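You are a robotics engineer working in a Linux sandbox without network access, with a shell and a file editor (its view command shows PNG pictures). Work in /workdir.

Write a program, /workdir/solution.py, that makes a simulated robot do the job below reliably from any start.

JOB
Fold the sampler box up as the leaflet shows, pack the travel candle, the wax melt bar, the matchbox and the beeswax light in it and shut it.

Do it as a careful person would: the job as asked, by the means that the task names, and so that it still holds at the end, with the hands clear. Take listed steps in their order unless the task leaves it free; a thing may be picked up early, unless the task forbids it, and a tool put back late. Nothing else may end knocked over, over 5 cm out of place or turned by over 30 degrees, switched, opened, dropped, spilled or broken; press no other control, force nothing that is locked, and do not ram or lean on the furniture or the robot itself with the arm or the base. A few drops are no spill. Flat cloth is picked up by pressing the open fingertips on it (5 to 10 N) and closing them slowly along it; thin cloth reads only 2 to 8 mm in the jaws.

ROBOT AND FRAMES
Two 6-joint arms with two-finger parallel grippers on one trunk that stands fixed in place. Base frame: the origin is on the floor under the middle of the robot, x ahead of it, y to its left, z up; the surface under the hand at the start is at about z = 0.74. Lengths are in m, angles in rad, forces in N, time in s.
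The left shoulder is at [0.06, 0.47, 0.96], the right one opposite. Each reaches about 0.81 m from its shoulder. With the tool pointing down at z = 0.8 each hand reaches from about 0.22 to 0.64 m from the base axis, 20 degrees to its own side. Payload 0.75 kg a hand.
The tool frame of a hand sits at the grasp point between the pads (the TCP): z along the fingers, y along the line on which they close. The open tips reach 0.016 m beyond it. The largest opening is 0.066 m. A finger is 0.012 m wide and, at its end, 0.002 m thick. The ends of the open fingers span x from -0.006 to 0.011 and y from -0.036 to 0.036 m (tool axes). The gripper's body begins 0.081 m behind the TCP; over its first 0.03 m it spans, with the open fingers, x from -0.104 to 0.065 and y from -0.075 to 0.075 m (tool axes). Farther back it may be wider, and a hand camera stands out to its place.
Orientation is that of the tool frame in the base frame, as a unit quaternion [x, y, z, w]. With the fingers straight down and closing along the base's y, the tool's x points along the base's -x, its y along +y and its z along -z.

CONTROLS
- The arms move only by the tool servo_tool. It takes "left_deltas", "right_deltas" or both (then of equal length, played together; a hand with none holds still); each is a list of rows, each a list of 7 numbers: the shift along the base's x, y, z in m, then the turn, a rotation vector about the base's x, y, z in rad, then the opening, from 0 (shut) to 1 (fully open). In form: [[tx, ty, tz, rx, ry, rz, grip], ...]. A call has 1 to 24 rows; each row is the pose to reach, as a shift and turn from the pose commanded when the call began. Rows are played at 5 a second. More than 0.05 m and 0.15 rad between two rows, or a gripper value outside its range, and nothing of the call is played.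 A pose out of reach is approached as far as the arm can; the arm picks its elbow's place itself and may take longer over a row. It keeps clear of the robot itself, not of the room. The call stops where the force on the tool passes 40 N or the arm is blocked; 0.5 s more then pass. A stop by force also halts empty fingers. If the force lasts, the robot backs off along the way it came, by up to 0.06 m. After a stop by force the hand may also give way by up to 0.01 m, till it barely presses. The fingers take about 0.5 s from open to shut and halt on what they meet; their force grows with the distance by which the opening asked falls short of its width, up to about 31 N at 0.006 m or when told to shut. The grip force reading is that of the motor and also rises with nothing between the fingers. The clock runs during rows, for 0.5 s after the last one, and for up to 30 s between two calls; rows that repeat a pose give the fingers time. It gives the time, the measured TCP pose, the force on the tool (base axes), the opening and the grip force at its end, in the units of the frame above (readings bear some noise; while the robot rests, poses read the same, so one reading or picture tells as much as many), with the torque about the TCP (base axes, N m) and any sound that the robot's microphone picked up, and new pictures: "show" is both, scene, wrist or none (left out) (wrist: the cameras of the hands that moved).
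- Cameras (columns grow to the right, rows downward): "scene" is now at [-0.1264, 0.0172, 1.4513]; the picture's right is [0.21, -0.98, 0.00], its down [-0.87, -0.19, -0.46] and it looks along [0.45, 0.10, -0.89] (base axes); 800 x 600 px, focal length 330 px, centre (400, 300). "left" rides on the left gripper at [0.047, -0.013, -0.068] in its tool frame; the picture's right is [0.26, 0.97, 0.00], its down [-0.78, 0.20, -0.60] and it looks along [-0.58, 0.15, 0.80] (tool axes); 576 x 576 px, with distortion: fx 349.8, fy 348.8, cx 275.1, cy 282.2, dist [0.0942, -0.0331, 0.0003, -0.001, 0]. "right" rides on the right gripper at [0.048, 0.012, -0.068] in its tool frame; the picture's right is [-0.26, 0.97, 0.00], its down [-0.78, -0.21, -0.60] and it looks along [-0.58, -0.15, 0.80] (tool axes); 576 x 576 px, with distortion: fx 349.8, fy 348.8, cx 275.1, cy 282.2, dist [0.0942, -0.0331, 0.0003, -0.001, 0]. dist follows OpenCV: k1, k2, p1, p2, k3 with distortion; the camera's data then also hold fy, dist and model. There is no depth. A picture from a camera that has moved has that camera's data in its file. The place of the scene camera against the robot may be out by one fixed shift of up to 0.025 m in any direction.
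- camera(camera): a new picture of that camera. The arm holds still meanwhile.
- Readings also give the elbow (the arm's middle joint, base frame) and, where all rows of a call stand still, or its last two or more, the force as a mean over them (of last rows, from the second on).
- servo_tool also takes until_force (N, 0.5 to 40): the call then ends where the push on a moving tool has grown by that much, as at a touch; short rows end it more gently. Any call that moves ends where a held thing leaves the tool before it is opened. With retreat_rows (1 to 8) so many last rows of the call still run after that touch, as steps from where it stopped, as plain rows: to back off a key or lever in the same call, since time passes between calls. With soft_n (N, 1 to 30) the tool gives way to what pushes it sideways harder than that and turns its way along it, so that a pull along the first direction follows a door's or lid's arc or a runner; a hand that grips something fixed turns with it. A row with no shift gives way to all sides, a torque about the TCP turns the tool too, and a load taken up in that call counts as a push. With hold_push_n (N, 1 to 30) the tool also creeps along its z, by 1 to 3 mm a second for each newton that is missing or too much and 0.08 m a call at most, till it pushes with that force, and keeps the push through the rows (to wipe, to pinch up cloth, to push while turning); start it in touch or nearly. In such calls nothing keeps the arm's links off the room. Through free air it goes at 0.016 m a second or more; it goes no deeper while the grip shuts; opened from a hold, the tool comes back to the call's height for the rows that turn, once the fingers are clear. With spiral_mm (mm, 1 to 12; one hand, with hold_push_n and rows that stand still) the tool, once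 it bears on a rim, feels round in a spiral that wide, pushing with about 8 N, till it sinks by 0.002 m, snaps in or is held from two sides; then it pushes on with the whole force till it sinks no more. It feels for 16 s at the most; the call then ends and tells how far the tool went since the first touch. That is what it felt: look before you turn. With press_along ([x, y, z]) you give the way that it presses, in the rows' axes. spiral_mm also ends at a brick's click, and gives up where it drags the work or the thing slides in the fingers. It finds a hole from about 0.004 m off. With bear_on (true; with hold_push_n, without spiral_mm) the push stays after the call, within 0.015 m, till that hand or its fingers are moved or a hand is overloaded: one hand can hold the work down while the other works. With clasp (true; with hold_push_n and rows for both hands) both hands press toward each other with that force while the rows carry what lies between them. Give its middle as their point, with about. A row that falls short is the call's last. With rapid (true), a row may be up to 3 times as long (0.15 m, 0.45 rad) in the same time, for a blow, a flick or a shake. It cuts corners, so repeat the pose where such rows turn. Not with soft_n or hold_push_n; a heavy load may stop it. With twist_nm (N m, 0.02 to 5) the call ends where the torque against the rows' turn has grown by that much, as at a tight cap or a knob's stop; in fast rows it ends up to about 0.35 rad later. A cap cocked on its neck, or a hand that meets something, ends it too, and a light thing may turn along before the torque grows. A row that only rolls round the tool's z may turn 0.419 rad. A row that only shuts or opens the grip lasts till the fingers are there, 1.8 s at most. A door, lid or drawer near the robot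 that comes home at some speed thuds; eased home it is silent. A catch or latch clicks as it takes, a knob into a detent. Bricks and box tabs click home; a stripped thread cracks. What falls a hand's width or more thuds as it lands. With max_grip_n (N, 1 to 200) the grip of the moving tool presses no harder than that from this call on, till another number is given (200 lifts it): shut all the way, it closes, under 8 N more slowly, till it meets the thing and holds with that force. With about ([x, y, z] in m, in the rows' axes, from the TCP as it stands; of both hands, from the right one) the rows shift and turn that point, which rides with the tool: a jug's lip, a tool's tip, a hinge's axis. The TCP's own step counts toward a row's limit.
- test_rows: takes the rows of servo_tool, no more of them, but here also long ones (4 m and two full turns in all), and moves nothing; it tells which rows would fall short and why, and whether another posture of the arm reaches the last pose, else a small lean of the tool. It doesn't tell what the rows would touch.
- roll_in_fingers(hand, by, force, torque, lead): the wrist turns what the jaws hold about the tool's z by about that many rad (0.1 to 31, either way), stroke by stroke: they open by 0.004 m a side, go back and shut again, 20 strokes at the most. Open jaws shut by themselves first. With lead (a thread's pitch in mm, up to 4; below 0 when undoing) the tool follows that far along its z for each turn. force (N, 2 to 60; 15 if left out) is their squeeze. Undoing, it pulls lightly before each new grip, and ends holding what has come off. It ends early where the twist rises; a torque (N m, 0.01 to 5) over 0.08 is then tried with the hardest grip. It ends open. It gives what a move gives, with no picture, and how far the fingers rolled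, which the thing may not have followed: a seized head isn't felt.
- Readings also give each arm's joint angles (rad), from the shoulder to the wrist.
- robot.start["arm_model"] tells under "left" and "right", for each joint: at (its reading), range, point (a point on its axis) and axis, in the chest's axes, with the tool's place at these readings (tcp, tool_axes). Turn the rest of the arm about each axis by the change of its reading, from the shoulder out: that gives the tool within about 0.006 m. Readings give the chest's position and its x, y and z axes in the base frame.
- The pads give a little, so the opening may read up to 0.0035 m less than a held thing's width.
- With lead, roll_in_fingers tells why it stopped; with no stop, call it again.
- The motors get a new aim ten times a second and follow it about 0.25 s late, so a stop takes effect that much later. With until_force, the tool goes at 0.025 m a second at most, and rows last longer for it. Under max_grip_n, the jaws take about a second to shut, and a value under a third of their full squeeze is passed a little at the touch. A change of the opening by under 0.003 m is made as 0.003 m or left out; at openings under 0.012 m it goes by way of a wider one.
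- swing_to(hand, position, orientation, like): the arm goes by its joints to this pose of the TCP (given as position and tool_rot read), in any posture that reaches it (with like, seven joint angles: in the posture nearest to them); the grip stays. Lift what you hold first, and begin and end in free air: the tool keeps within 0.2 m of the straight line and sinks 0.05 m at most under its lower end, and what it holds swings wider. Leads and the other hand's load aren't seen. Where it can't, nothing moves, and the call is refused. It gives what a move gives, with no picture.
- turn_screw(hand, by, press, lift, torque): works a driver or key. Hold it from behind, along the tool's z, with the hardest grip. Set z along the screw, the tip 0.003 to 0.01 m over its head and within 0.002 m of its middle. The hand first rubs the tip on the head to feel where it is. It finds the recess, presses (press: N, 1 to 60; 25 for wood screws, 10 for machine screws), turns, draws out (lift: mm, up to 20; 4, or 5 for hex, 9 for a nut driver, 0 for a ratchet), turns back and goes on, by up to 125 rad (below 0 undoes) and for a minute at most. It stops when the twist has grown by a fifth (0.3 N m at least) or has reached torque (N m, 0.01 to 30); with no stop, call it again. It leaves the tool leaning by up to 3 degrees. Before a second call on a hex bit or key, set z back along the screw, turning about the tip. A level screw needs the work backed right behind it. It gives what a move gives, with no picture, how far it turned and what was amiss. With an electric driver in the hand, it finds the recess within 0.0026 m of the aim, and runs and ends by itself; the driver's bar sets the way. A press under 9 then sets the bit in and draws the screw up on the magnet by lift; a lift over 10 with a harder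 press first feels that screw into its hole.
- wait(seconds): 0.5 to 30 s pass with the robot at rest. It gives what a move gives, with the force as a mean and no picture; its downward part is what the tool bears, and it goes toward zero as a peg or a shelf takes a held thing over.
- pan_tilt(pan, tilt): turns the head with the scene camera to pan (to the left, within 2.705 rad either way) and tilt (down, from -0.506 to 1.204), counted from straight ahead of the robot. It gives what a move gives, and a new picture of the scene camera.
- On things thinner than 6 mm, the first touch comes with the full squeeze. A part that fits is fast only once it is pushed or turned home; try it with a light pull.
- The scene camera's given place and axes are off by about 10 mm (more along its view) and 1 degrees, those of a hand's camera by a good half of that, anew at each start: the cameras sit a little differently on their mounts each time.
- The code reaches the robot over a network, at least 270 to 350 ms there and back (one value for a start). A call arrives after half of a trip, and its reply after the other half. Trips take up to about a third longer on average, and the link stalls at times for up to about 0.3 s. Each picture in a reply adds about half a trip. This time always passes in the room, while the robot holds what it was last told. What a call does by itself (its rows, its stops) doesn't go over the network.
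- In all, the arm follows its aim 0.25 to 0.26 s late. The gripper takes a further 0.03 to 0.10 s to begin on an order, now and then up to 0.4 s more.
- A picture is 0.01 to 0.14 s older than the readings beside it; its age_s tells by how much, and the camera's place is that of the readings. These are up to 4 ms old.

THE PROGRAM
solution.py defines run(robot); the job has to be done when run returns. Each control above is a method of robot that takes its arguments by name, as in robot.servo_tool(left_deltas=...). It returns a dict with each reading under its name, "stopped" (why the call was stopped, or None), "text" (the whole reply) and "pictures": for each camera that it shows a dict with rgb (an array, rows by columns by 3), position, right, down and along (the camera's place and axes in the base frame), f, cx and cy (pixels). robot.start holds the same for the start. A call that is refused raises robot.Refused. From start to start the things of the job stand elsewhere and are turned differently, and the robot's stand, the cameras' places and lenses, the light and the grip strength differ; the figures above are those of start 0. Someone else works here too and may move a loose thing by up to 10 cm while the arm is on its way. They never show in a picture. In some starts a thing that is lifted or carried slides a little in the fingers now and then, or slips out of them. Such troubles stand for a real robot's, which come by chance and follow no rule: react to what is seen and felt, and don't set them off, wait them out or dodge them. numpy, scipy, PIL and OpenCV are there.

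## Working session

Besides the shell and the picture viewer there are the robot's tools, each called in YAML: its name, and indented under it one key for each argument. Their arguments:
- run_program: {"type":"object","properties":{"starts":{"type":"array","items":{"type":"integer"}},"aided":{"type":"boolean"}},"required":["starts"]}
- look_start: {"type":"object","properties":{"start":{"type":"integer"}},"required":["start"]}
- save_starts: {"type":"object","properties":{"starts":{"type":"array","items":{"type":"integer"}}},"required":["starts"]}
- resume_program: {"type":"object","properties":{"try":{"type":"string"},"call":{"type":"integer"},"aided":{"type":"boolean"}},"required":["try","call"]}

Start 0 reads:
time: 0.0
left_position: [0.3323, 0.1225, 1.0208]
left_tool_rot: [0.001, 1.0, 0.005, -0.003]
left_contact_force: [-0.3, 0.2, -0.6]
left_moment: [-0.01, -0.01, 0.02]
left_width: 0.0659
left_finger_force: 0.0
left_joint angles: [0.906, 0.297, 0.0, 1.306, 0.0, 1.555, 0.904]
left_elbow: [0.1491, 0.356, 1.2299]
right_position: [0.3446, -0.2367, 1.0321]
right_tool_rot: [0.001, 1.0, -0.003, -0.003]
right_contact_force: [-0.3, -0.5, -0.2]
right_moment: [0.02, -0.02, 0.01]
right_width: 0.0659
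right_finger_force: 0.0
right_joint angles: [0.686, 0.038, 0.0, 1.618, 0.002, 1.494, 0.686]
right_elbow: [0.1149, -0.425, 1.2573]
chest position: [0.0002, -0.0, 0.9599]
chest axes: [[1.0, 0.0, 0.0], [0.0, 1.0, 0.0], [0.0, 0.0, 1.0]]
head pan, tilt: [0.211, 1.089]
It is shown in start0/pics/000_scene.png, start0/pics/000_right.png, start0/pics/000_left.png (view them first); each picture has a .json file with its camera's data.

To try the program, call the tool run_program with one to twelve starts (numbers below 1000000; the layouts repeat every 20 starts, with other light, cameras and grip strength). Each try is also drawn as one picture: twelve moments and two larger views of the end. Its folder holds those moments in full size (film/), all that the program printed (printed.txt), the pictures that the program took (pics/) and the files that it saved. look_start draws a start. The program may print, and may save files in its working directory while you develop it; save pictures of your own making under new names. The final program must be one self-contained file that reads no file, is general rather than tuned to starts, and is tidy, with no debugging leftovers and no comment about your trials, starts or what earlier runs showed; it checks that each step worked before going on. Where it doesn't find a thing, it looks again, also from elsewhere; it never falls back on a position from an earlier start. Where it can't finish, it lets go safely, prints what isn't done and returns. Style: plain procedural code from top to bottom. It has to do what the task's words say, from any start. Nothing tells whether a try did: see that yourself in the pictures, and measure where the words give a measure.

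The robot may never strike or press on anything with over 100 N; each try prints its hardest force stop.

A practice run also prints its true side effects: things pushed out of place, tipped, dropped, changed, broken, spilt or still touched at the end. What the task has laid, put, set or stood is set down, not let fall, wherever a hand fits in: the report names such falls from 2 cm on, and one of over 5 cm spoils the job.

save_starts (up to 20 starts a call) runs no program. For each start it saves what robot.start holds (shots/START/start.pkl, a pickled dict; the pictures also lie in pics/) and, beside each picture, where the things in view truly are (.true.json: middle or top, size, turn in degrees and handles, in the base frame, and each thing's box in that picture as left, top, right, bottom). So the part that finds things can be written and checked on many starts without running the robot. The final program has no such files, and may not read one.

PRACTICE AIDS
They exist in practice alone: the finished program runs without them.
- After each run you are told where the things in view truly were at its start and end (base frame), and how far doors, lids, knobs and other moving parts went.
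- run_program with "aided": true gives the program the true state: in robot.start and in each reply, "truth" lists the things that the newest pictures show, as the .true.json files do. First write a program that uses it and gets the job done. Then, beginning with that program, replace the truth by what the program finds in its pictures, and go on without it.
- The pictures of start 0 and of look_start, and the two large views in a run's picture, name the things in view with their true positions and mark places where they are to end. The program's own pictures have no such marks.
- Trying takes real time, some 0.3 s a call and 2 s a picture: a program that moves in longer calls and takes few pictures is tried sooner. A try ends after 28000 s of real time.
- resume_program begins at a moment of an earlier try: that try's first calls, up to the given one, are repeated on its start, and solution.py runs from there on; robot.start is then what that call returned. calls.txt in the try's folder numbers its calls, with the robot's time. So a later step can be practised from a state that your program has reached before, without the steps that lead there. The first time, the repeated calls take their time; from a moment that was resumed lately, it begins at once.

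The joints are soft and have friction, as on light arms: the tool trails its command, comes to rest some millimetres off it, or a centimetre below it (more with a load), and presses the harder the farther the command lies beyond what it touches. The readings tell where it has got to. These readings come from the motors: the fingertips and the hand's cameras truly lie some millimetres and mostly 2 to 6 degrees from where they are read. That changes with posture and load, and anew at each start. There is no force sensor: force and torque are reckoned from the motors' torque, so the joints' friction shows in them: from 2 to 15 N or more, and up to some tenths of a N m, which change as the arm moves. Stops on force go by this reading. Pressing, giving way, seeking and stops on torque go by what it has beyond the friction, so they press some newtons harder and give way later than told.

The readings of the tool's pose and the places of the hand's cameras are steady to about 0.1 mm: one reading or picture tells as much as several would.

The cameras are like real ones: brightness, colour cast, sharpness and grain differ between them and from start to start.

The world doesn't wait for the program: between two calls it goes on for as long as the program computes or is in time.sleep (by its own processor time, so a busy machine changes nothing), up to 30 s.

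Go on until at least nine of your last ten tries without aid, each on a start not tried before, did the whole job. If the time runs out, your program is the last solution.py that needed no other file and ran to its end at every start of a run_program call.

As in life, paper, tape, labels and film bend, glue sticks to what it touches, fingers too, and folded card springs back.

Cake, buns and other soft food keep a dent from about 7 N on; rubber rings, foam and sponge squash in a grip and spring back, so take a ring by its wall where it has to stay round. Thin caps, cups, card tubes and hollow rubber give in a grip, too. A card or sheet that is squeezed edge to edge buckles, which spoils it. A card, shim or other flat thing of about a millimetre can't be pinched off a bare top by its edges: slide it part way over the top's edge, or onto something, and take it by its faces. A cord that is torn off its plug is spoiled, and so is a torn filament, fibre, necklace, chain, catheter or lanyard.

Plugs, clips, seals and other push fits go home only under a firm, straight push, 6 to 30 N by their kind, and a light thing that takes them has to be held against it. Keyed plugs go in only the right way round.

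```bash
cd /workdir; ls -laR . | head -50; cat start0/pics/*.json; nproc; free -g; python3 -c "import cv2, scipy, numpy; print(cv2.__version__, scipy.__version__, numpy.__version__)"; pip list 2>/dev/null
```

```text
.:
total 16
drwxr-xr-x  4 agent agent 4096 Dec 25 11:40 .
drwxr-xr-x 22 root  root  4096 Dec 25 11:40 ..
drwxr-xr-x  2 agent agent 4096 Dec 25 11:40 pics
drwxr-xr-x  3 agent agent 4096 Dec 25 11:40 start0

./pics:
total 8
drwxr-xr-x 2 agent agent 4096 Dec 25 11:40 .
drwxr-xr-x 4 agent agent 4096 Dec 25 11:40 ..

./start0:
total 12
drwxr-xr-x 3 agent agent 4096 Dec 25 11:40 .
drwxr-xr-x 4 agent agent 4096 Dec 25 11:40 ..
drwxr-xr-x 2 agent agent 4096 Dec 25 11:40 pics

./start0/pics:
total 1452
drwxr-xr-x 2 agent agent   4096 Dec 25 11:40 .
drwxr-xr-x 3 agent agent   4096 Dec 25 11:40 ..
-rw-r--r-- 1 agent agent    271 Jan  1  1970 000_left.json
-rw-r--r-- 1 agent agent 392667 Jan  1  1970 000_left.png
-rw-r--r-- 1 agent agent    279 Jan  1  1970 000_right.json
-rw-r--r-- 1 agent agent 472659 Jan  1  1970 000_right.png
-rw-r--r-- 1 agent agent    198 Jan  1  1970 000_scene.json
-rw-r--r-- 1 agent agent 596544 Jan  1  1970 000_scene.png
{"position": [0.2859, 0.108, 1.0884], "right": [-0.2543, 0.967, 0.0131], "down": [0.78, 0.1971, 0.594], "along": [0.5718, 0.1613, -0.8044], "f": 349.8, "cx": 275.1, "cy": 282.2, "fy": 348.8, "dist": [0.0942, -0.0331, 0.0003, -0.001, 0], "model": "radial", "age_s": 0.051}{"position": [0.2979, -0.2245, 1.1003], "right": [0.2572, 0.9664, -0.0051], "down": [0.7795, -0.2043, 0.5922], "along": [0.5712, -0.1563, -0.8057], "f": 349.8, "cx": 275.1, "cy": 282.2, "fy": 348.8, "dist": [0.0942, -0.0331, 0.0003, -0.001, 0], "model": "radial", "age_s": 0.021}{"position": [-0.1264, 0.0172, 1.4513], "right": [0.2089, -0.9779, 0.0], "down": [-0.8667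, -0.1851, -0.4632], "along": [0.453, 0.0967, -0.8863], "f": 330.1, "cx": 400.0, "cy": 300.0, "age_s": 0.033}2
               total        used        free      shared  buff/cache   available
Mem:               3           0           3           0           0           3
Swap:              0           0           0
4.12.0 1.16.1 2.3.5
```

View /workdir/start0/pics/000_scene.png

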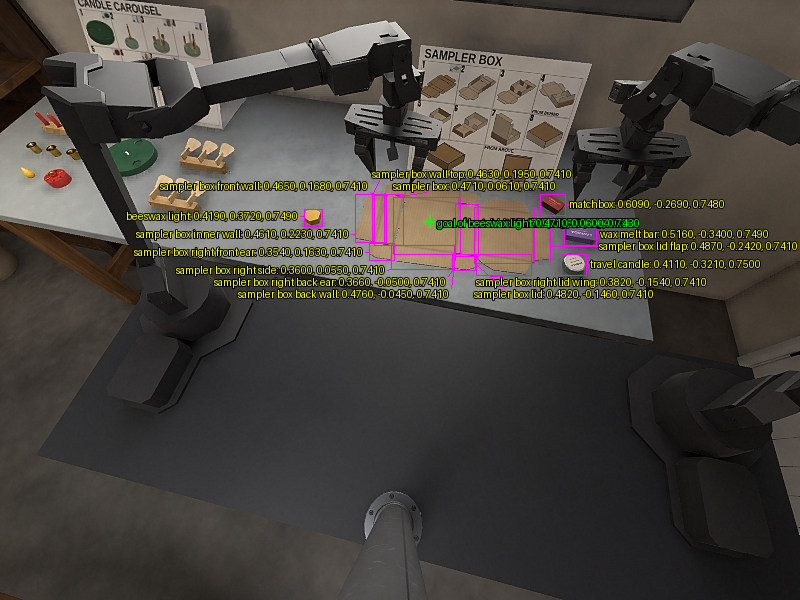

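View /workdir/start0/pics/000_right.png

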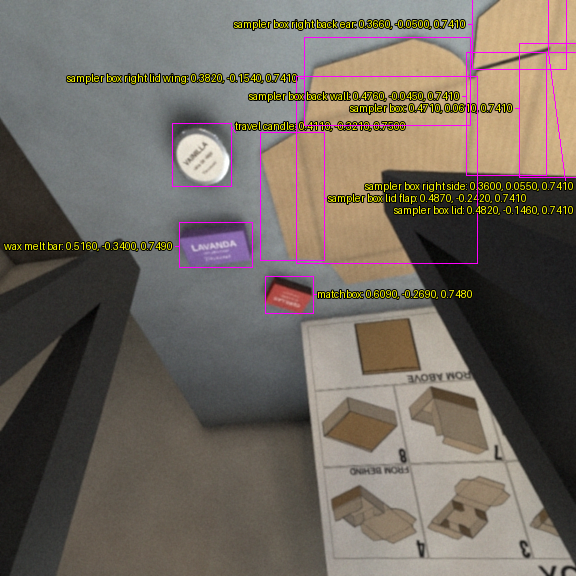

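View /workdir/start0/pics/000_left.png

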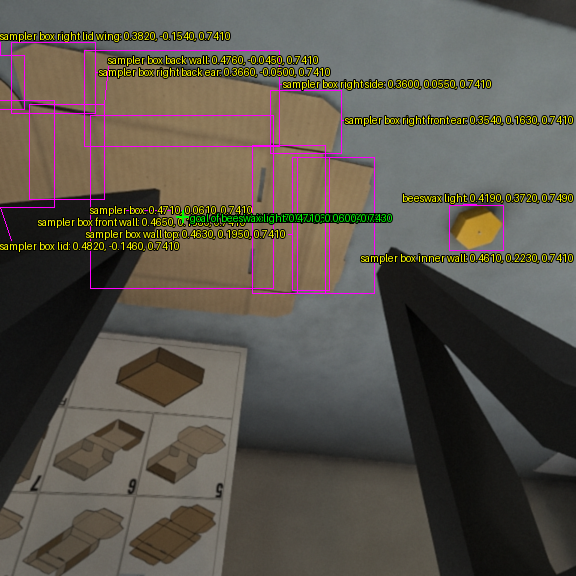

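save_starts:
  starts: [0,1,2,3,4,5,6,7,8,9,10,11,12,13,14,15,16,17,18,19]

```text
shots/0: start.pkl, pics/000_scene.true.json, pics/000_right.true.json, pics/000_left.true.json
shots/1: start.pkl, pics/000_scene.true.json, pics/000_right.true.json, pics/000_left.true.json
shots/2: start.pkl, pics/000_scene.true.json, pics/000_right.true.json, pics/000_left.true.json
shots/3: start.pkl, pics/000_scene.true.json, pics/000_right.true.json, pics/000_left.true.json
shots/4: start.pkl, pics/000_scene.true.json, pics/000_right.true.json, pics/000_left.true.json
shots/5: start.pkl, pics/000_scene.true.json, pics/000_right.true.json, pics/000_left.true.json
shots/6: start.pkl, pics/000_scene.true.json, pics/000_right.true.json, pics/000_left.true.json
shots/7: start.pkl, pics/000_scene.true.json, pics/000_right.true.json, pics/000_left.true.json
shots/8: start.pkl, pics/000_scene.true.json, pics/000_right.true.json, pics/000_left.true.json
shots/9: start.pkl, pics/000_scene.true.json, pics/000_right.true.json, pics/000_left.true.json
shots/10: start.pkl, pics/000_scene.true.json, pics/000_right.true.json, pics/000_left.true.json
shots/11: start.pkl, pics/000_scene.true.json, pics/000_right.true.json, pics/000_left.true.json
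shots/12: start.pkl, pics/000_scene.true.json, pics/000_right.true.json, pics/000_left.true.json
shots/13: start.pkl, pics/000_scene.true.json, pics/000_right.true.json, pics/000_left.true.json
shots/14: start.pkl, pics/000_scene.true.json, pics/000_right.true.json, pics/000_left.true.json
shots/15: start.pkl, pics/000_scene.true.json, pics/000_right.true.json, pics/000_left.true.json
shots/16: start.pkl, pics/000_scene.true.json, pics/000_right.true.json, pics/000_left.true.json
shots/17: start.pkl, pics/000_scene.true.json, pics/000_right.true.json, pics/000_left.true.json
shots/18: start.pkl, pics/000_scene.true.json, pics/000_right.true.json, pics/000_left.true.json
shots/19: start.pkl, pics/000_scene.true.json, pics/000_right.true.json, pics/000_left.true.json
```

```bash
cd /workdir; ls -R shots/0; python3 -c "
import json,pickle
for c in ['scene','left','right']:
    d=json.load(open(f'shots/0/pics/000_{c}.true.json'))
    print(c, type(d))
    if isinstance(d,dict):
        for k,v in d.items():
            if isinstance(v,list):
                for x in v: print(k,x)
            else: print(k,v)
    else:
        for x in d: print(x)
s=pickle.load(open('shots/0/start.pkl','rb'))
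for k,v in s.items():
    if k!='pictures': print(k, v)
for k,v in s['pictures'].items(): print(k,{a:b for a,b in v.items() if a!='rgb'})
"
```

```text
shots/0:
pics
start.pkl

shots/0/pics:
000_left.json
000_left.png
000_left.true.json
000_right.json
000_right.png
000_right.true.json
000_scene.json
000_scene.png
000_scene.true.json
scene <class 'dict'>
time_s 0.0
things {'name': 'sampler box', 'centre': [0.471, 0.061, 0.741], 'size': [0.173, 0.163, 0.003], 'yaw': -177.0, 'tilt': 0, 'foot_top_z': [0.74, 0.743], 'box': [393, 197, 460, 254]}
things {'name': 'travel candle', 'centre': [0.411, -0.321, 0.75], 'size': [0.054, 0.054, 0.021], 'yaw': 121.0, 'tilt': 0, 'foot_top_z': [0.74, 0.761], 'box': [561, 254, 586, 275]}
things {'name': 'sampler box inside', 'top': [0.471, 0.06, 0.743], 'size': [0.146, 0.126], 'yaw': -177.0}
things {'name': 'wax melt bar', 'centre': [0.516, -0.34, 0.749], 'size': [0.075, 0.042, 0.019], 'yaw': 89.0, 'tilt': 0, 'foot_top_z': [0.74, 0.759], 'box': [564, 223, 596, 245]}
things {'name': 'matchbox', 'centre': [0.609, -0.269, 0.748], 'size': [0.053, 0.036, 0.017], 'yaw': -123.0, 'tilt': 0, 'foot_top_z': [0.74, 0.757], 'box': [540, 194, 565, 215]}
things {'name': 'beeswax light', 'centre': [0.419, 0.372, 0.749], 'size': [0.04, 0.046, 0.018], 'yaw': -26.0, 'tilt': 0, 'foot_top_z': [0.74, 0.758], 'box': [304, 209, 322, 226]}
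things {'name': 'sampler box right front ear', 'centre': [0.354, 0.163, 0.741], 'handles': [[0.357, 0.185, 0.741]], 'moves': 'turns', 'axis': [1.0, 0.06, 0.0], 'pivot': [0.355, 0.133, 0.741], 'now': -0.0, 'shut_open': [90.0, 0.0], 'box': [369, 243, 394, 260]}
things {'name': 'sampler box right side', 'centre': [0.36, 0.055, 0.741], 'moves': 'turns', 'axis': [-0.06, 1.0, 0.0], 'pivot': [0.384, 0.057, 0.741], 'now': 0.0, 'shut_open': [90.0, 0.0], 'box': [391, 245, 454, 269]}
things {'name': 'sampler box right lid wing', 'centre': [0.382, -0.154, 0.741], 'handles': [[0.368, -0.166, 0.741]], 'moves': 'turns', 'axis': [-0.06, 1.0, 0.0], 'pivot': [0.4, -0.15, 0.741], 'now': 0.0, 'shut_open': [90.0, 0.0], 'box': [476, 254, 531, 275]}
things {'name': 'sampler box front wall', 'centre': [0.465, 0.168, 0.741], 'moves': 'turns', 'axis': [1.0, 0.06, 0.0], 'pivot': [0.466, 0.143, 0.741], 'now': -0.0, 'shut_open': [90.0, 0.0], 'box': [374, 194, 403, 245]}
things {'name': 'sampler box wall top', 'centre': [0.463, 0.195, 0.741], 'moves': 'turns', 'axis': [1.0, 0.06, 0.0], 'pivot': [0.463, 0.192, 0.741], 'now': -0.0, 'shut_open': [90.0, 0.0], 'box': [372, 195, 386, 242]}
things {'name': 'sampler box lid flap', 'centre': [0.487, -0.242, 0.741], 'handles': [[0.488, -0.255, 0.741]], 'moves': 'turns', 'axis': [-1.0, -0.06, 0.0], 'pivot': [0.486, -0.222, 0.741], 'now': 0.0, 'shut_open': [90.0, 0.0], 'box': [533, 215, 550, 261]}
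things {'name': 'sampler box inner wall', 'centre': [0.461, 0.223, 0.741], 'handles': [[0.461, 0.239, 0.741]], 'moves': 'turns', 'axis': [1.0, 0.06, 0.0], 'pivot': [0.463, 0.199, 0.741], 'now': 0.0, 'shut_open': [90.0, 0.0], 'box': [355, 194, 384, 242]}
things {'name': 'sampler box right back ear', 'centre': [0.366, -0.05, 0.741], 'handles': [[0.371, -0.071, 0.741]], 'moves': 'turns', 'axis': [-1.0, -0.06, 0.0], 'pivot': [0.363, -0.023, 0.741], 'now': 0.0, 'shut_open': [90.0, 0.0], 'box': [452, 254, 475, 270]}
things {'name': 'sampler box lid', 'centre': [0.482, -0.146, 0.741], 'moves': 'turns', 'axis': [-1.0, -0.06, 0.0], 'pivot': [0.478, -0.069, 0.741], 'now': 0.0, 'shut_open': [90.0, 0.0], 'box': [474, 207, 534, 263]}
things {'name': 'sampler box back wall', 'centre': [0.476, -0.045, 0.741], 'moves': 'turns', 'axis': [-1.0, -0.06, 0.0], 'pivot': [0.475, -0.02, 0.741], 'now': -0.0, 'shut_open': [90.0, 0.0], 'box': [455, 204, 478, 256]}
left <class 'dict'>
time_s 0.0
things {'name': 'sampler box', 'centre': [0.471, 0.061, 0.741], 'size': [0.173, 0.163, 0.003], 'yaw': -177.0, 'tilt': 0, 'foot_top_z': [0.74, 0.743], 'box': [90, 115, 273, 288]}
things {'name': 'travel candle', 'centre': [0.411, -0.321, 0.75], 'size': [0.054, 0.054, 0.021], 'yaw': 121.0, 'tilt': 0, 'foot_top_z': [0.74, 0.761]}
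things {'name': 'sampler box inside', 'top': [0.471, 0.06, 0.743], 'size': [0.146, 0.126], 'yaw': -177.0}
things {'name': 'wax melt bar', 'centre': [0.516, -0.34, 0.749], 'size': [0.075, 0.042, 0.019], 'yaw': 89.0, 'tilt': 0, 'foot_top_z': [0.74, 0.759]}
things {'name': 'matchbox', 'centre': [0.609, -0.269, 0.748], 'size': [0.053, 0.036, 0.017], 'yaw': -123.0, 'tilt': 0, 'foot_top_z': [0.74, 0.757]}
things {'name': 'beeswax light', 'centre': [0.419, 0.372, 0.749], 'size': [0.04, 0.046, 0.018], 'yaw': -26.0, 'tilt': 0, 'foot_top_z': [0.74, 0.758], 'box': [449, 205, 503, 250]}
things {'name': 'sampler box right front ear', 'centre': [0.354, 0.163, 0.741], 'handles': [[0.357, 0.185, 0.741]], 'moves': 'turns', 'axis': [1.0, 0.06, 0.0], 'pivot': [0.355, 0.133, 0.741], 'now': -0.0, 'shut_open': [90.0, 0.0], 'box': [270, 90, 341, 153]}
things {'name': 'sampler box right side', 'centre': [0.36, 0.055, 0.741], 'moves': 'turns', 'axis': [-0.06, 1.0, 0.0], 'pivot': [0.384, 0.057, 0.741], 'now': 0.0, 'shut_open': [90.0, 0.0], 'box': [84, 50, 279, 146]}
things {'name': 'sampler box right lid wing', 'centre': [0.382, -0.154, 0.741], 'handles': [[0.368, -0.166, 0.741]], 'moves': 'turns', 'axis': [-0.06, 1.0, 0.0], 'pivot': [0.4, -0.15, 0.741], 'now': 0.0, 'shut_open': [90.0, 0.0], 'box': [-32, 55, 24, 109]}
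things {'name': 'sampler box front wall', 'centre': [0.465, 0.168, 0.741], 'moves': 'turns', 'axis': [1.0, 0.06, 0.0], 'pivot': [0.466, 0.143, 0.741], 'now': -0.0, 'shut_open': [90.0, 0.0], 'box': [252, 145, 325, 293]}
things {'name': 'sampler box wall top', 'centre': [0.463, 0.195, 0.741], 'moves': 'turns', 'axis': [1.0, 0.06, 0.0], 'pivot': [0.463, 0.192, 0.741], 'now': -0.0, 'shut_open': [90.0, 0.0], 'box': [292, 157, 329, 290]}
things {'name': 'sampler box lid flap', 'centre': [0.487, -0.242, 0.741], 'handles': [[0.488, -0.255, 0.741]], 'moves': 'turns', 'axis': [-1.0, -0.06, 0.0], 'pivot': [0.486, -0.222, 0.741], 'now': 0.0, 'shut_open': [90.0, 0.0]}
things {'name': 'sampler box inner wall', 'centre': [0.461, 0.223, 0.741], 'handles': [[0.461, 0.239, 0.741]], 'moves': 'turns', 'axis': [1.0, 0.06, 0.0], 'pivot': [0.463, 0.199, 0.741], 'now': 0.0, 'shut_open': [90.0, 0.0], 'box': [297, 157, 374, 293]}
things {'name': 'sampler box right back ear', 'centre': [0.366, -0.05, 0.741], 'handles': [[0.371, -0.071, 0.741]], 'moves': 'turns', 'axis': [-1.0, -0.06, 0.0], 'pivot': [0.363, -0.023, 0.741], 'now': 0.0, 'shut_open': [90.0, 0.0], 'box': [11, 42, 95, 113]}
things {'name': 'sampler box lid', 'centre': [0.482, -0.146, 0.741], 'moves': 'turns', 'axis': [-1.0, -0.06, 0.0], 'pivot': [0.478, -0.069, 0.741], 'now': 0.0, 'shut_open': [90.0, 0.0], 'box': [-31, 100, 54, 207]}
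things {'name': 'sampler box back wall', 'centre': [0.476, -0.045, 0.741], 'moves': 'turns', 'axis': [-1.0, -0.06, 0.0], 'pivot': [0.475, -0.02, 0.741], 'now': -0.0, 'shut_open': [90.0, 0.0], 'box': [29, 104, 104, 199]}
right <class 'dict'>
time_s 0.0
things {'name': 'sampler box', 'centre': [0.471, 0.061, 0.741], 'size': [0.173, 0.163, 0.003], 'yaw': -177.0, 'tilt': 0, 'foot_top_z': [0.74, 0.743], 'box': [519, 43, 581, 177]}
things {'name': 'travel candle', 'centre': [0.411, -0.321, 0.75], 'size': [0.054, 0.054, 0.021], 'yaw': 121.0, 'tilt': 0, 'foot_top_z': [0.74, 0.761], 'box': [172, 123, 231, 186]}
things {'name': 'sampler box inside', 'top': [0.471, 0.06, 0.743], 'size': [0.146, 0.126], 'yaw': -177.0}
things {'name': 'wax melt bar', 'centre': [0.516, -0.34, 0.749], 'size': [0.075, 0.042, 0.019], 'yaw': 89.0, 'tilt': 0, 'foot_top_z': [0.74, 0.759], 'box': [179, 222, 252, 267]}
things {'name': 'matchbox', 'centre': [0.609, -0.269, 0.748], 'size': [0.053, 0.036, 0.017], 'yaw': -123.0, 'tilt': 0, 'foot_top_z': [0.74, 0.757], 'box': [265, 276, 313, 313]}
things {'name': 'beeswax light', 'centre': [0.419, 0.372, 0.749], 'size': [0.04, 0.046, 0.018], 'yaw': -26.0, 'tilt': 0, 'foot_top_z': [0.74, 0.758]}
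things {'name': 'sampler box right front ear', 'centre': [0.354, 0.163, 0.741], 'handles': [[0.357, 0.185, 0.741]], 'moves': 'turns', 'axis': [1.0, 0.06, 0.0], 'pivot': [0.355, 0.133, 0.741], 'now': -0.0, 'shut_open': [90.0, 0.0]}
things {'name': 'sampler box right side', 'centre': [0.36, 0.055, 0.741], 'moves': 'turns', 'axis': [-0.06, 1.0, 0.0], 'pivot': [0.384, 0.057, 0.741], 'now': 0.0, 'shut_open': [90.0, 0.0], 'box': [548, -24, 582, 52]}
things {'name': 'sampler box right lid wing', 'centre': [0.382, -0.154, 0.741], 'handles': [[0.368, -0.166, 0.741]], 'moves': 'turns', 'axis': [-0.06, 1.0, 0.0], 'pivot': [0.4, -0.15, 0.741], 'now': 0.0, 'shut_open': [90.0, 0.0], 'box': [304, 37, 470, 125]}
things {'name': 'sampler box front wall', 'centre': [0.465, 0.168, 0.741], 'moves': 'turns', 'axis': [1.0, 0.06, 0.0], 'pivot': [0.466, 0.143, 0.741], 'now': -0.0, 'shut_open': [90.0, 0.0]}
things {'name': 'sampler box wall top', 'centre': [0.463, 0.195, 0.741], 'moves': 'turns', 'axis': [1.0, 0.06, 0.0], 'pivot': [0.463, 0.192, 0.741], 'now': -0.0, 'shut_open': [90.0, 0.0]}
things {'name': 'sampler box lid flap', 'centre': [0.487, -0.242, 0.741], 'handles': [[0.488, -0.255, 0.741]], 'moves': 'turns', 'axis': [-1.0, -0.06, 0.0], 'pivot': [0.486, -0.222, 0.741], 'now': 0.0, 'shut_open': [90.0, 0.0], 'box': [260, 132, 324, 260]}
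things {'name': 'sampler box inner wall', 'centre': [0.461, 0.223, 0.741], 'handles': [[0.461, 0.239, 0.741]], 'moves': 'turns', 'axis': [1.0, 0.06, 0.0], 'pivot': [0.463, 0.199, 0.741], 'now': 0.0, 'shut_open': [90.0, 0.0]}
things {'name': 'sampler box right back ear', 'centre': [0.366, -0.05, 0.741], 'handles': [[0.371, -0.071, 0.741]], 'moves': 'turns', 'axis': [-1.0, -0.06, 0.0], 'pivot': [0.363, -0.023, 0.741], 'now': 0.0, 'shut_open': [90.0, 0.0], 'box': [472, -24, 566, 69]}
things {'name': 'sampler box lid', 'centre': [0.482, -0.146, 0.741], 'moves': 'turns', 'axis': [-1.0, -0.06, 0.0], 'pivot': [0.478, -0.069, 0.741], 'now': 0.0, 'shut_open': [90.0, 0.0], 'box': [296, 76, 477, 263]}
things {'name': 'sampler box back wall', 'centre': [0.476, -0.045, 0.741], 'moves': 'turns', 'axis': [-1.0, -0.06, 0.0], 'pivot': [0.475, -0.02, 0.741], 'now': -0.0, 'shut_open': [90.0, 0.0], 'box': [466, 52, 546, 175]}
stopped None
text time: 0.0
left_position: [0.3323, 0.1225, 1.0208]
left_tool_rot: [0.001, 1.0, 0.005, -0.003]
left_contact_force: [-0.3, 0.2, -0.6]
left_moment: [-0.01, -0.01, 0.02]
left_width: 0.0659
left_finger_force: 0.0
left_joint angles: [0.906, 0.297, 0.0, 1.306, 0.0, 1.555, 0.904]
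left_elbow: [0.1491, 0.356, 1.2299]
right_position: [0.3446, -0.2367, 1.0321]
right_tool_rot: [0.001, 1.0, -0.003, -0.003]
right_contact_force: [-0.3, -0.5, -0.2]
right_moment: [0.02, -0.02, 0.01]
right_width: 0.0659
right_finger_force: 0.0
right_joint angles: [0.686, 0.038, 0.0, 1.618, 0.002, 1.494, 0.686]
right_elbow: [0.1149, -0.425, 1.2573]
chest position: [0.0002, -0.0, 0.9599]
chest axes: [[1.0, 0.0, 0.0], [0.0, 1.0, 0.0], [0.0, 0.0, 1.0]]
head pan, tilt: [0.211, 1.089]
time 0.0
left_position [0.3323, 0.1225, 1.0208]
left_tool_rot [0.001, 1.0, 0.005, -0.003]
left_contact_force [-0.3, 0.2, -0.6]
left_moment [-0.01, -0.01, 0.02]
left_width 0.0659
left_finger_force 0.0
left_joint angles [0.906, 0.297, 0.0, 1.306, 0.0, 1.555, 0.904]
left_elbow [0.1491, 0.356, 1.2299]
right_position [0.3446, -0.2367, 1.0321]
right_tool_rot [0.001, 1.0, -0.003, -0.003]
right_contact_force [-0.3, -0.5, -0.2]
right_moment [0.02, -0.02, 0.01]
right_width 0.0659
right_finger_force 0.0
right_joint angles [0.686, 0.038, 0.0, 1.618, 0.002, 1.494, 0.686]
right_elbow [0.1149, -0.425, 1.2573]
chest position [0.0002, -0.0, 0.9599]
chest axes [[1.0, 0.0, 0.0], [0.0, 1.0, 0.0], [0.0, 0.0, 1.0]]
head pan, tilt [0.211, 1.089]
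arm_model {'left': {'at': [0.9067, 0.29601, 0.0, 1.30516, -0.00035, 1.55456, 0.90391], 'range': [[-3.05433, 3.05433], [-1.81514, 1.22173], [0.0, 0.0], [0.03491, 3.10669], [-3.05433, 3.05433], [-1.8326, 2.19911], [-3.05433, 3.05433]], 'point': [[0.06, 0.47, -0.048], [0.06, 0.47, 0.0], [0.06, 0.47, 0.0], [0.149, 0.3563, 0.2696], [0.2723, 0.1988, 0.2635], [0.3339, 0.1201, 0.2605], [0.333, 0.1213, 0.1558]], 'axis': [[0.0, 0.0, -1.0], [0.7874, 0.6164, 0.0], [0.0, 0.0, 0.0], [0.7874, 0.6164, 0.0], [-0.6161, 0.7871, 0.0302], [0.7874, 0.6164, 0.0004], [0.0083, -0.0112, 0.9999]], 'slides': [False, False, False, False, False, False, False], 'tcp': [0.3323, 0.1224, 0.0608], 'tool_axes': [[-1.0, 0.0018, 0.0075], [0.0019, 0.9999, 0.0112], [-0.0075, 0.0112, -0.9999]]}, 'right': {'at': [0.68574, 0.03857, 0.0, 1.61775, 0.00192, 1.4947, 0.68591], 'range': [[-3.05433, 3.05433], [-1.81514, 1.22173], [0.0, 0.0], [0.03491, 3.10669], [-3.05433, 3.05433], [-1.8326, 2.19911], [-3.05433, 3.05433]], 'point': [[0.06, -0.47, -0.0481], [0.06, -0.47, 0.0], [0.06, -0.47, 0.0], [0.115, -0.425, 0.2975], [0.2692, -0.2988, 0.2804], [0.3463, -0.2357, 0.2719], [0.3454, -0.2362, 0.1671]], 'axis': [[0.0, 0.0, 1.0], [-0.6332, 0.774, 0.0], [0.0, 0.0, 0.0], [-0.6332, 0.774, 0.0], [0.7711, 0.6309, -0.0854], [-0.6331, 0.7741, 0.002], [-0.0085, -0.0044, -1.0]], 'slides': [False, False, False, False, False, False, False], 'tcp': [0.3447, -0.2366, 0.0721], 'tool_axes': [[-1.0, 0.0012, 0.0077], [0.0011, 1.0, -0.0044], [-0.0077, -0.0044, -1.0]]}}
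scene {'position': array([-0.1264,  0.0172,  1.4513]), 'right': array([ 0.2089, -0.9779,  0.    ]), 'down': array([-0.8667, -0.1851, -0.4632]), 'along': array([ 0.453 ,  0.0967, -0.8863]), 'f': 330.1, 'cx': 400.0, 'cy': 300.0, 'age_s': 0.033}
right {'position': array([ 0.2979, -0.2245,  1.1003]), 'right': array([ 0.2572,  0.9664, -0.0051]), 'down': array([ 0.7795, -0.2043,  0.5922]), 'along': array([ 0.5712, -0.1563, -0.8057]), 'f': 349.8, 'cx': 275.1, 'cy': 282.2, 'fy': 348.8, 'dist': array([ 0.0942, -0.0331,  0.0003, -0.001 ,  0.    ]), 'model': 'radial', 'age_s': 0.021}
left {'position': array([0.2859, 0.108 , 1.0884]), 'right': array([-0.2543,  0.967 ,  0.0131]), 'down': array([0.78  , 0.1971, 0.594 ]), 'along': array([ 0.5718,  0.1613, -0.8044]), 'f': 349.8, 'cx': 275.1, 'cy': 282.2, 'fy': 348.8, 'dist': array([ 0.0942, -0.0331,  0.0003, -0.001 ,  0.    ]), 'model': 'radial', 'age_s': 0.051}
```

```bash
cd /workdir; python3 -c "
import json,pickle,numpy as np
for i in range(20):
    T={}
    for c in ['scene','left','right']:
        d=json.load(open(f'shots/{i}/pics/000_{c}.true.json'))
        for x in d['things']: T[x['name']]=x
    s=pickle.load(open(f'shots/{i}/start.pkl','rb'))
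    b=T['sampler box']
    print(i,b['centre'],b['size'],b['yaw'],'lid',T.get('sampler box lid',{}).get('centre'), 'L',s['left_position'],'R',s['right_position'],s['head pan, tilt'])
    print('    ',[(k[:8],T[k]['centre'],T[k]['size'],T[k]['yaw']) for k in T if not k.startswith('sampler')])
"
python3 -c "
import cv2,numpy as np
ims=[cv2.imread(f'/workdir/shots/{i}/pics/000_scene.png')[0:380] for i in range(20)]
for k in range(2):
    m=np.vstack([np.hstack(ims[k*10+r*2:k*10+r*2+2]) for r in range(5)])
    cv2.imwrite(f'/workdir/pics/m{k}.png',m)
"
```

```text
0 [0.471, 0.061, 0.741] [0.173, 0.163, 0.003] -177.0 lid [0.482, -0.146, 0.741] L [0.3323, 0.1225, 1.0208] R [0.3446, -0.2367, 1.0321] [0.211, 1.089]
     [('travel c', [0.411, -0.321, 0.75], [0.054, 0.054, 0.021], 121.0), ('wax melt', [0.516, -0.34, 0.749], [0.075, 0.042, 0.019], 89.0), ('matchbox', [0.609, -0.269, 0.748], [0.053, 0.036, 0.017], -123.0), ('beeswax ', [0.419, 0.372, 0.749], [0.04, 0.046, 0.018], -26.0)]
1 [0.482, -0.072, 0.741] [0.173, 0.163, 0.003] 29.0 lid [0.38, 0.109, 0.741] L [0.2903, 0.0117, 1.0477] R [0.3988, -0.3391, 1.0209] [0.014, 0.956]
     [('travel c', [0.351, -0.288, 0.75], [0.054, 0.054, 0.021], -129.0), ('wax melt', [0.398, -0.398, 0.749], [0.075, 0.042, 0.019], 7.0), ('matchbox', [0.568, -0.365, 0.748], [0.053, 0.036, 0.017], 47.0), ('beeswax ', [0.467, 0.344, 0.749], [0.04, 0.046, 0.018], 11.0)]
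2 [0.409, 0.002, 0.741] [0.173, 0.163, 0.003] -174.0 lid [0.43, -0.204, 0.741] L [0.3528, 0.0346, 1.0275] R [0.3622, -0.2088, 1.042] [-0.279, 0.948]
     [('travel c', [0.472, -0.392, 0.75], [0.054, 0.054, 0.021], -117.0), ('wax melt', [0.298, -0.356, 0.749], [0.075, 0.042, 0.019], -61.0), ('matchbox', [0.671, -0.171, 0.748], [0.053, 0.036, 0.017], 128.0), ('beeswax ', [0.515, 0.232, 0.749], [0.04, 0.046, 0.018], 166.0)]
3 [0.391, 0.005, 0.741] [0.173, 0.163, 0.003] -174.0 lid None L [0.2895, -0.003, 0.9454] R [0.3494, -0.3312, 1.023] [-0.244, 0.822]
     [('travel c', [0.377, -0.36, 0.75], [0.054, 0.054, 0.021], 49.0), ('wax melt', [0.557, -0.521, 0.749], [0.075, 0.042, 0.019], 51.0), ('matchbox', [0.284, -0.37, 0.748], [0.053, 0.036, 0.017], 64.0), ('beeswax ', [0.433, 0.264, 0.749], [0.04, 0.046, 0.018], -49.0)]
4 [0.453, 0.16, 0.741] [0.173, 0.163, 0.003] 168.0 lid [0.411, -0.043, 0.741] L [0.3372, 0.1076, 0.9866] R [0.3206, -0.1514, 1.0395] [0.061, 0.915]
     [('travel c', [0.602, -0.297, 0.75], [0.054, 0.054, 0.021], 148.0), ('wax melt', [0.513, -0.352, 0.749], [0.075, 0.042, 0.019], -99.0), ('matchbox', [0.359, -0.276, 0.748], [0.053, 0.036, 0.017], -160.0), ('beeswax ', [0.444, 0.404, 0.749], [0.04, 0.046, 0.018], -39.0)]
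5 [0.451, 0.027, 0.741] [0.173, 0.163, 0.003] 169.0 lid [0.412, -0.176, 0.741] L [0.2858, 0.0505, 1.0678] R [0.4132, -0.3177, 1.054] [-0.017, 0.911]
     [('travel c', [0.674, -0.387, 0.75], [0.054, 0.054, 0.021], -49.0), ('wax melt', [0.441, -0.414, 0.749], [0.075, 0.042, 0.019], -129.0), ('matchbox', [0.572, -0.305, 0.748], [0.053, 0.036, 0.017], 107.0), ('beeswax ', [0.36, 0.266, 0.749], [0.04, 0.046, 0.018], -7.0)]
6 [0.463, 0.017, 0.741] [0.173, 0.163, 0.003] 162.0 lid [0.401, -0.18, 0.741] L [0.3463, 0.0734, 1.0377] R [0.3863, -0.3404, 1.0767] [-0.035, 0.866]
     [('travel c', [0.496, -0.408, 0.75], [0.054, 0.054, 0.021], 86.0), ('wax melt', [0.342, -0.475, 0.749], [0.075, 0.042, 0.019], -9.0), ('matchbox', [0.558, -0.287, 0.748], [0.053, 0.036, 0.017], -82.0), ('beeswax ', [0.452, 0.345, 0.749], [0.04, 0.046, 0.018], 66.0)]
7 [0.454, 0.077, 0.741] [0.173, 0.163, 0.003] 157.0 lid [0.372, -0.113, 0.741] L [0.3298, 0.1305, 1.0306] R [0.2695, -0.1072, 1.0603] [0.042, 0.763]
     [('travel c', [0.511, -0.29, 0.75], [0.054, 0.054, 0.021], 103.0), ('wax melt', [0.45, -0.385, 0.749], [0.075, 0.042, 0.019], 3.0), ('matchbox', [0.655, -0.183, 0.748], [0.053, 0.036, 0.017], 8.0), ('beeswax ', [0.423, 0.427, 0.749], [0.04, 0.046, 0.018], 41.0)]
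8 [0.469, 0.042, 0.741] [0.173, 0.163, 0.003] 155.0 lid None L [0.3462, 0.0759, 0.9944] R [0.382, -0.3581, 1.0015] [-0.138, 0.827]
     [('travel c', [0.352, -0.399, 0.75], [0.054, 0.054, 0.021], -108.0), ('wax melt', [0.468, -0.423, 0.749], [0.075, 0.042, 0.019], 0.0), ('matchbox', [0.589, -0.466, 0.748], [0.053, 0.036, 0.017], -17.0), ('beeswax ', [0.457, 0.294, 0.749], [0.04, 0.046, 0.018], 61.0)]
9 [0.46, 0.078, 0.741] [0.173, 0.163, 0.003] 166.0 lid [0.408, -0.123, 0.741] L [0.2787, 0.0817, 1.074] R [0.4288, -0.2263, 0.9822] [-0.131, 0.927]
     [('travel c', [0.66, -0.229, 0.75], [0.054, 0.054, 0.021], -116.0), ('wax melt', [0.37, -0.476, 0.749], [0.075, 0.042, 0.019], -136.0), ('matchbox', [0.466, -0.339, 0.748], [0.053, 0.036, 0.017], -11.0), ('beeswax ', [0.693, 0.322, 0.749], [0.04, 0.046, 0.018], -48.0)]
10 [0.458, 0.15, 0.741] [0.173, 0.163, 0.003] 171.0 lid [0.425, -0.055, 0.741] L [0.3331, 0.1202, 1.0426] R [0.2693, -0.1071, 1.0671] [0.072, 0.925]
     [('travel c', [0.429, -0.304, 0.75], [0.054, 0.054, 0.021], -96.0), ('wax melt', [0.31, -0.316, 0.749], [0.075, 0.042, 0.019], 105.0), ('matchbox', [0.523, -0.308, 0.748], [0.053, 0.036, 0.017], -11.0), ('beeswax ', [0.629, 0.314, 0.749], [0.04, 0.046, 0.018], 119.0)]
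11 [0.419, 0.001, 0.741] [0.173, 0.163, 0.003] -161.0 lid None L [0.2902, 0.0079, 1.0508] R [0.3592, -0.385, 1.0715] [0.084, 0.902]
     [('travel c', [0.519, -0.424, 0.75], [0.054, 0.054, 0.021], 133.0), ('wax melt', [0.325, -0.365, 0.749], [0.075, 0.042, 0.019], 30.0), ('matchbox', [0.642, -0.386, 0.748], [0.053, 0.036, 0.017], -138.0), ('beeswax ', [0.319, 0.271, 0.749], [0.04, 0.046, 0.018], 160.0)]
12 [0.407, 0.041, 0.741] [0.173, 0.163, 0.003] -4.0 lid [0.422, 0.247, 0.741] L [0.3432, 0.0884, 1.0122] R [0.4399, -0.3314, 1.0001] [0.075, 0.74]
     [('travel c', [0.35, -0.4, 0.75], [0.054, 0.054, 0.021], -133.0), ('wax melt', [0.498, -0.362, 0.749], [0.075, 0.042, 0.019], 61.0), ('matchbox', [0.311, -0.269, 0.748], [0.053, 0.036, 0.017], -139.0), ('beeswax ', [0.536, 0.482, 0.749], [0.04, 0.046, 0.018], 92.0)]
13 [0.41, 0.082, 0.741] [0.173, 0.163, 0.003] -174.0 lid None L [0.3459, 0.0739, 0.9732] R [0.4513, -0.3282, 1.0141] [0.134, 0.773]
     [('travel c', [0.6, -0.377, 0.75], [0.054, 0.054, 0.021], 5.0), ('wax melt', [0.374, -0.331, 0.749], [0.075, 0.042, 0.019], 126.0), ('matchbox', [0.548, -0.293, 0.748], [0.053, 0.036, 0.017], -149.0), ('beeswax ', [0.403, 0.361, 0.749], [0.04, 0.046, 0.018], -131.0)]
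14 [0.428, -0.007, 0.741] [0.173, 0.163, 0.003] -17.0 lid None L [0.3534, 0.0077, 1.0107] R [0.3718, -0.3033, 1.0582] [0.061, 0.812]
     [('travel c', [0.369, -0.447, 0.75], [0.054, 0.054, 0.021], 72.0), ('wax melt', [0.52, -0.425, 0.749], [0.075, 0.042, 0.019], 72.0), ('matchbox', [0.331, -0.356, 0.748], [0.053, 0.036, 0.017], 74.0), ('beeswax ', [0.45, 0.383, 0.749], [0.04, 0.046, 0.018], 65.0)]
15 [0.408, 0.037, 0.741] [0.173, 0.163, 0.003] 152.0 lid [0.311, -0.146, 0.741] L [0.288, 0.0354, 1.0469] R [0.345, -0.2366, 1.07] [-0.11, 0.836]
     [('travel c', [0.416, -0.317, 0.75], [0.054, 0.054, 0.021], -103.0), ('wax melt', [0.55, -0.437, 0.749], [0.075, 0.042, 0.019], 115.0), ('matchbox', [0.443, -0.412, 0.748], [0.053, 0.036, 0.017], 134.0), ('beeswax ', [0.338, 0.329, 0.749], [0.04, 0.046, 0.018], 41.0)]
16 [0.459, -0.003, 0.741] [0.173, 0.163, 0.003] 169.0 lid [0.419, -0.207, 0.741] L [0.3478, 0.0671, 1.0345] R [0.4197, -0.292, 0.9949] [-0.045, 0.846]
     [('travel c', [0.536, -0.449, 0.75], [0.054, 0.054, 0.021], -175.0), ('wax melt', [0.482, -0.369, 0.749], [0.075, 0.042, 0.019], -160.0), ('matchbox', [0.642, -0.283, 0.748], [0.053, 0.036, 0.017], -4.0), ('beeswax ', [0.532, 0.314, 0.749], [0.04, 0.046, 0.018], 13.0)]
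17 [0.418, -0.008, 0.741] [0.173, 0.163, 0.003] 164.0 lid [0.361, -0.207, 0.741] L [0.3536, 0.0197, 0.9882] R [0.3317, -0.3248, 1.0182] [-0.103, 0.998]
     [('travel c', [0.507, -0.336, 0.75], [0.054, 0.054, 0.021], 160.0), ('wax melt', [0.632, -0.343, 0.749], [0.075, 0.042, 0.019], -132.0), ('matchbox', [0.358, -0.432, 0.748], [0.053, 0.036, 0.017], 156.0), ('beeswax ', [0.308, 0.219, 0.749], [0.04, 0.046, 0.018], -13.0)]
18 [0.33, 0.031, 0.741] [0.173, 0.163, 0.003] 175.0 lid None L [0.3479, 0.0644, 0.9863] R [0.3418, -0.2419, 1.0732] [-0.26, 0.901]
     [('travel c', [0.303, -0.377, 0.75], [0.054, 0.054, 0.021], 62.0), ('wax melt', [0.657, -0.252, 0.749], [0.075, 0.042, 0.019], 48.0), ('matchbox', [0.478, -0.328, 0.748], [0.053, 0.036, 0.017], -47.0), ('beeswax ', [0.55, 0.284, 0.749], [0.04, 0.046, 0.018], 149.0)]
19 [0.451, 0.063, 0.741] [0.173, 0.163, 0.003] 169.0 lid [0.41, -0.141, 0.741] L [0.349, 0.0582, 0.9799] R [0.3944, -0.2813, 1.0156] [0.03, 1.065]
     [('travel c', [0.278, -0.337, 0.75], [0.054, 0.054, 0.021], -94.0), ('wax melt', [0.376, -0.341, 0.749], [0.075, 0.042, 0.019], -71.0), ('matchbox', [0.551, -0.286, 0.748], [0.053, 0.036, 0.017], 131.0), ('beeswax ', [0.501, 0.318, 0.749], [0.04, 0.046, 0.018], 9.0)]
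```

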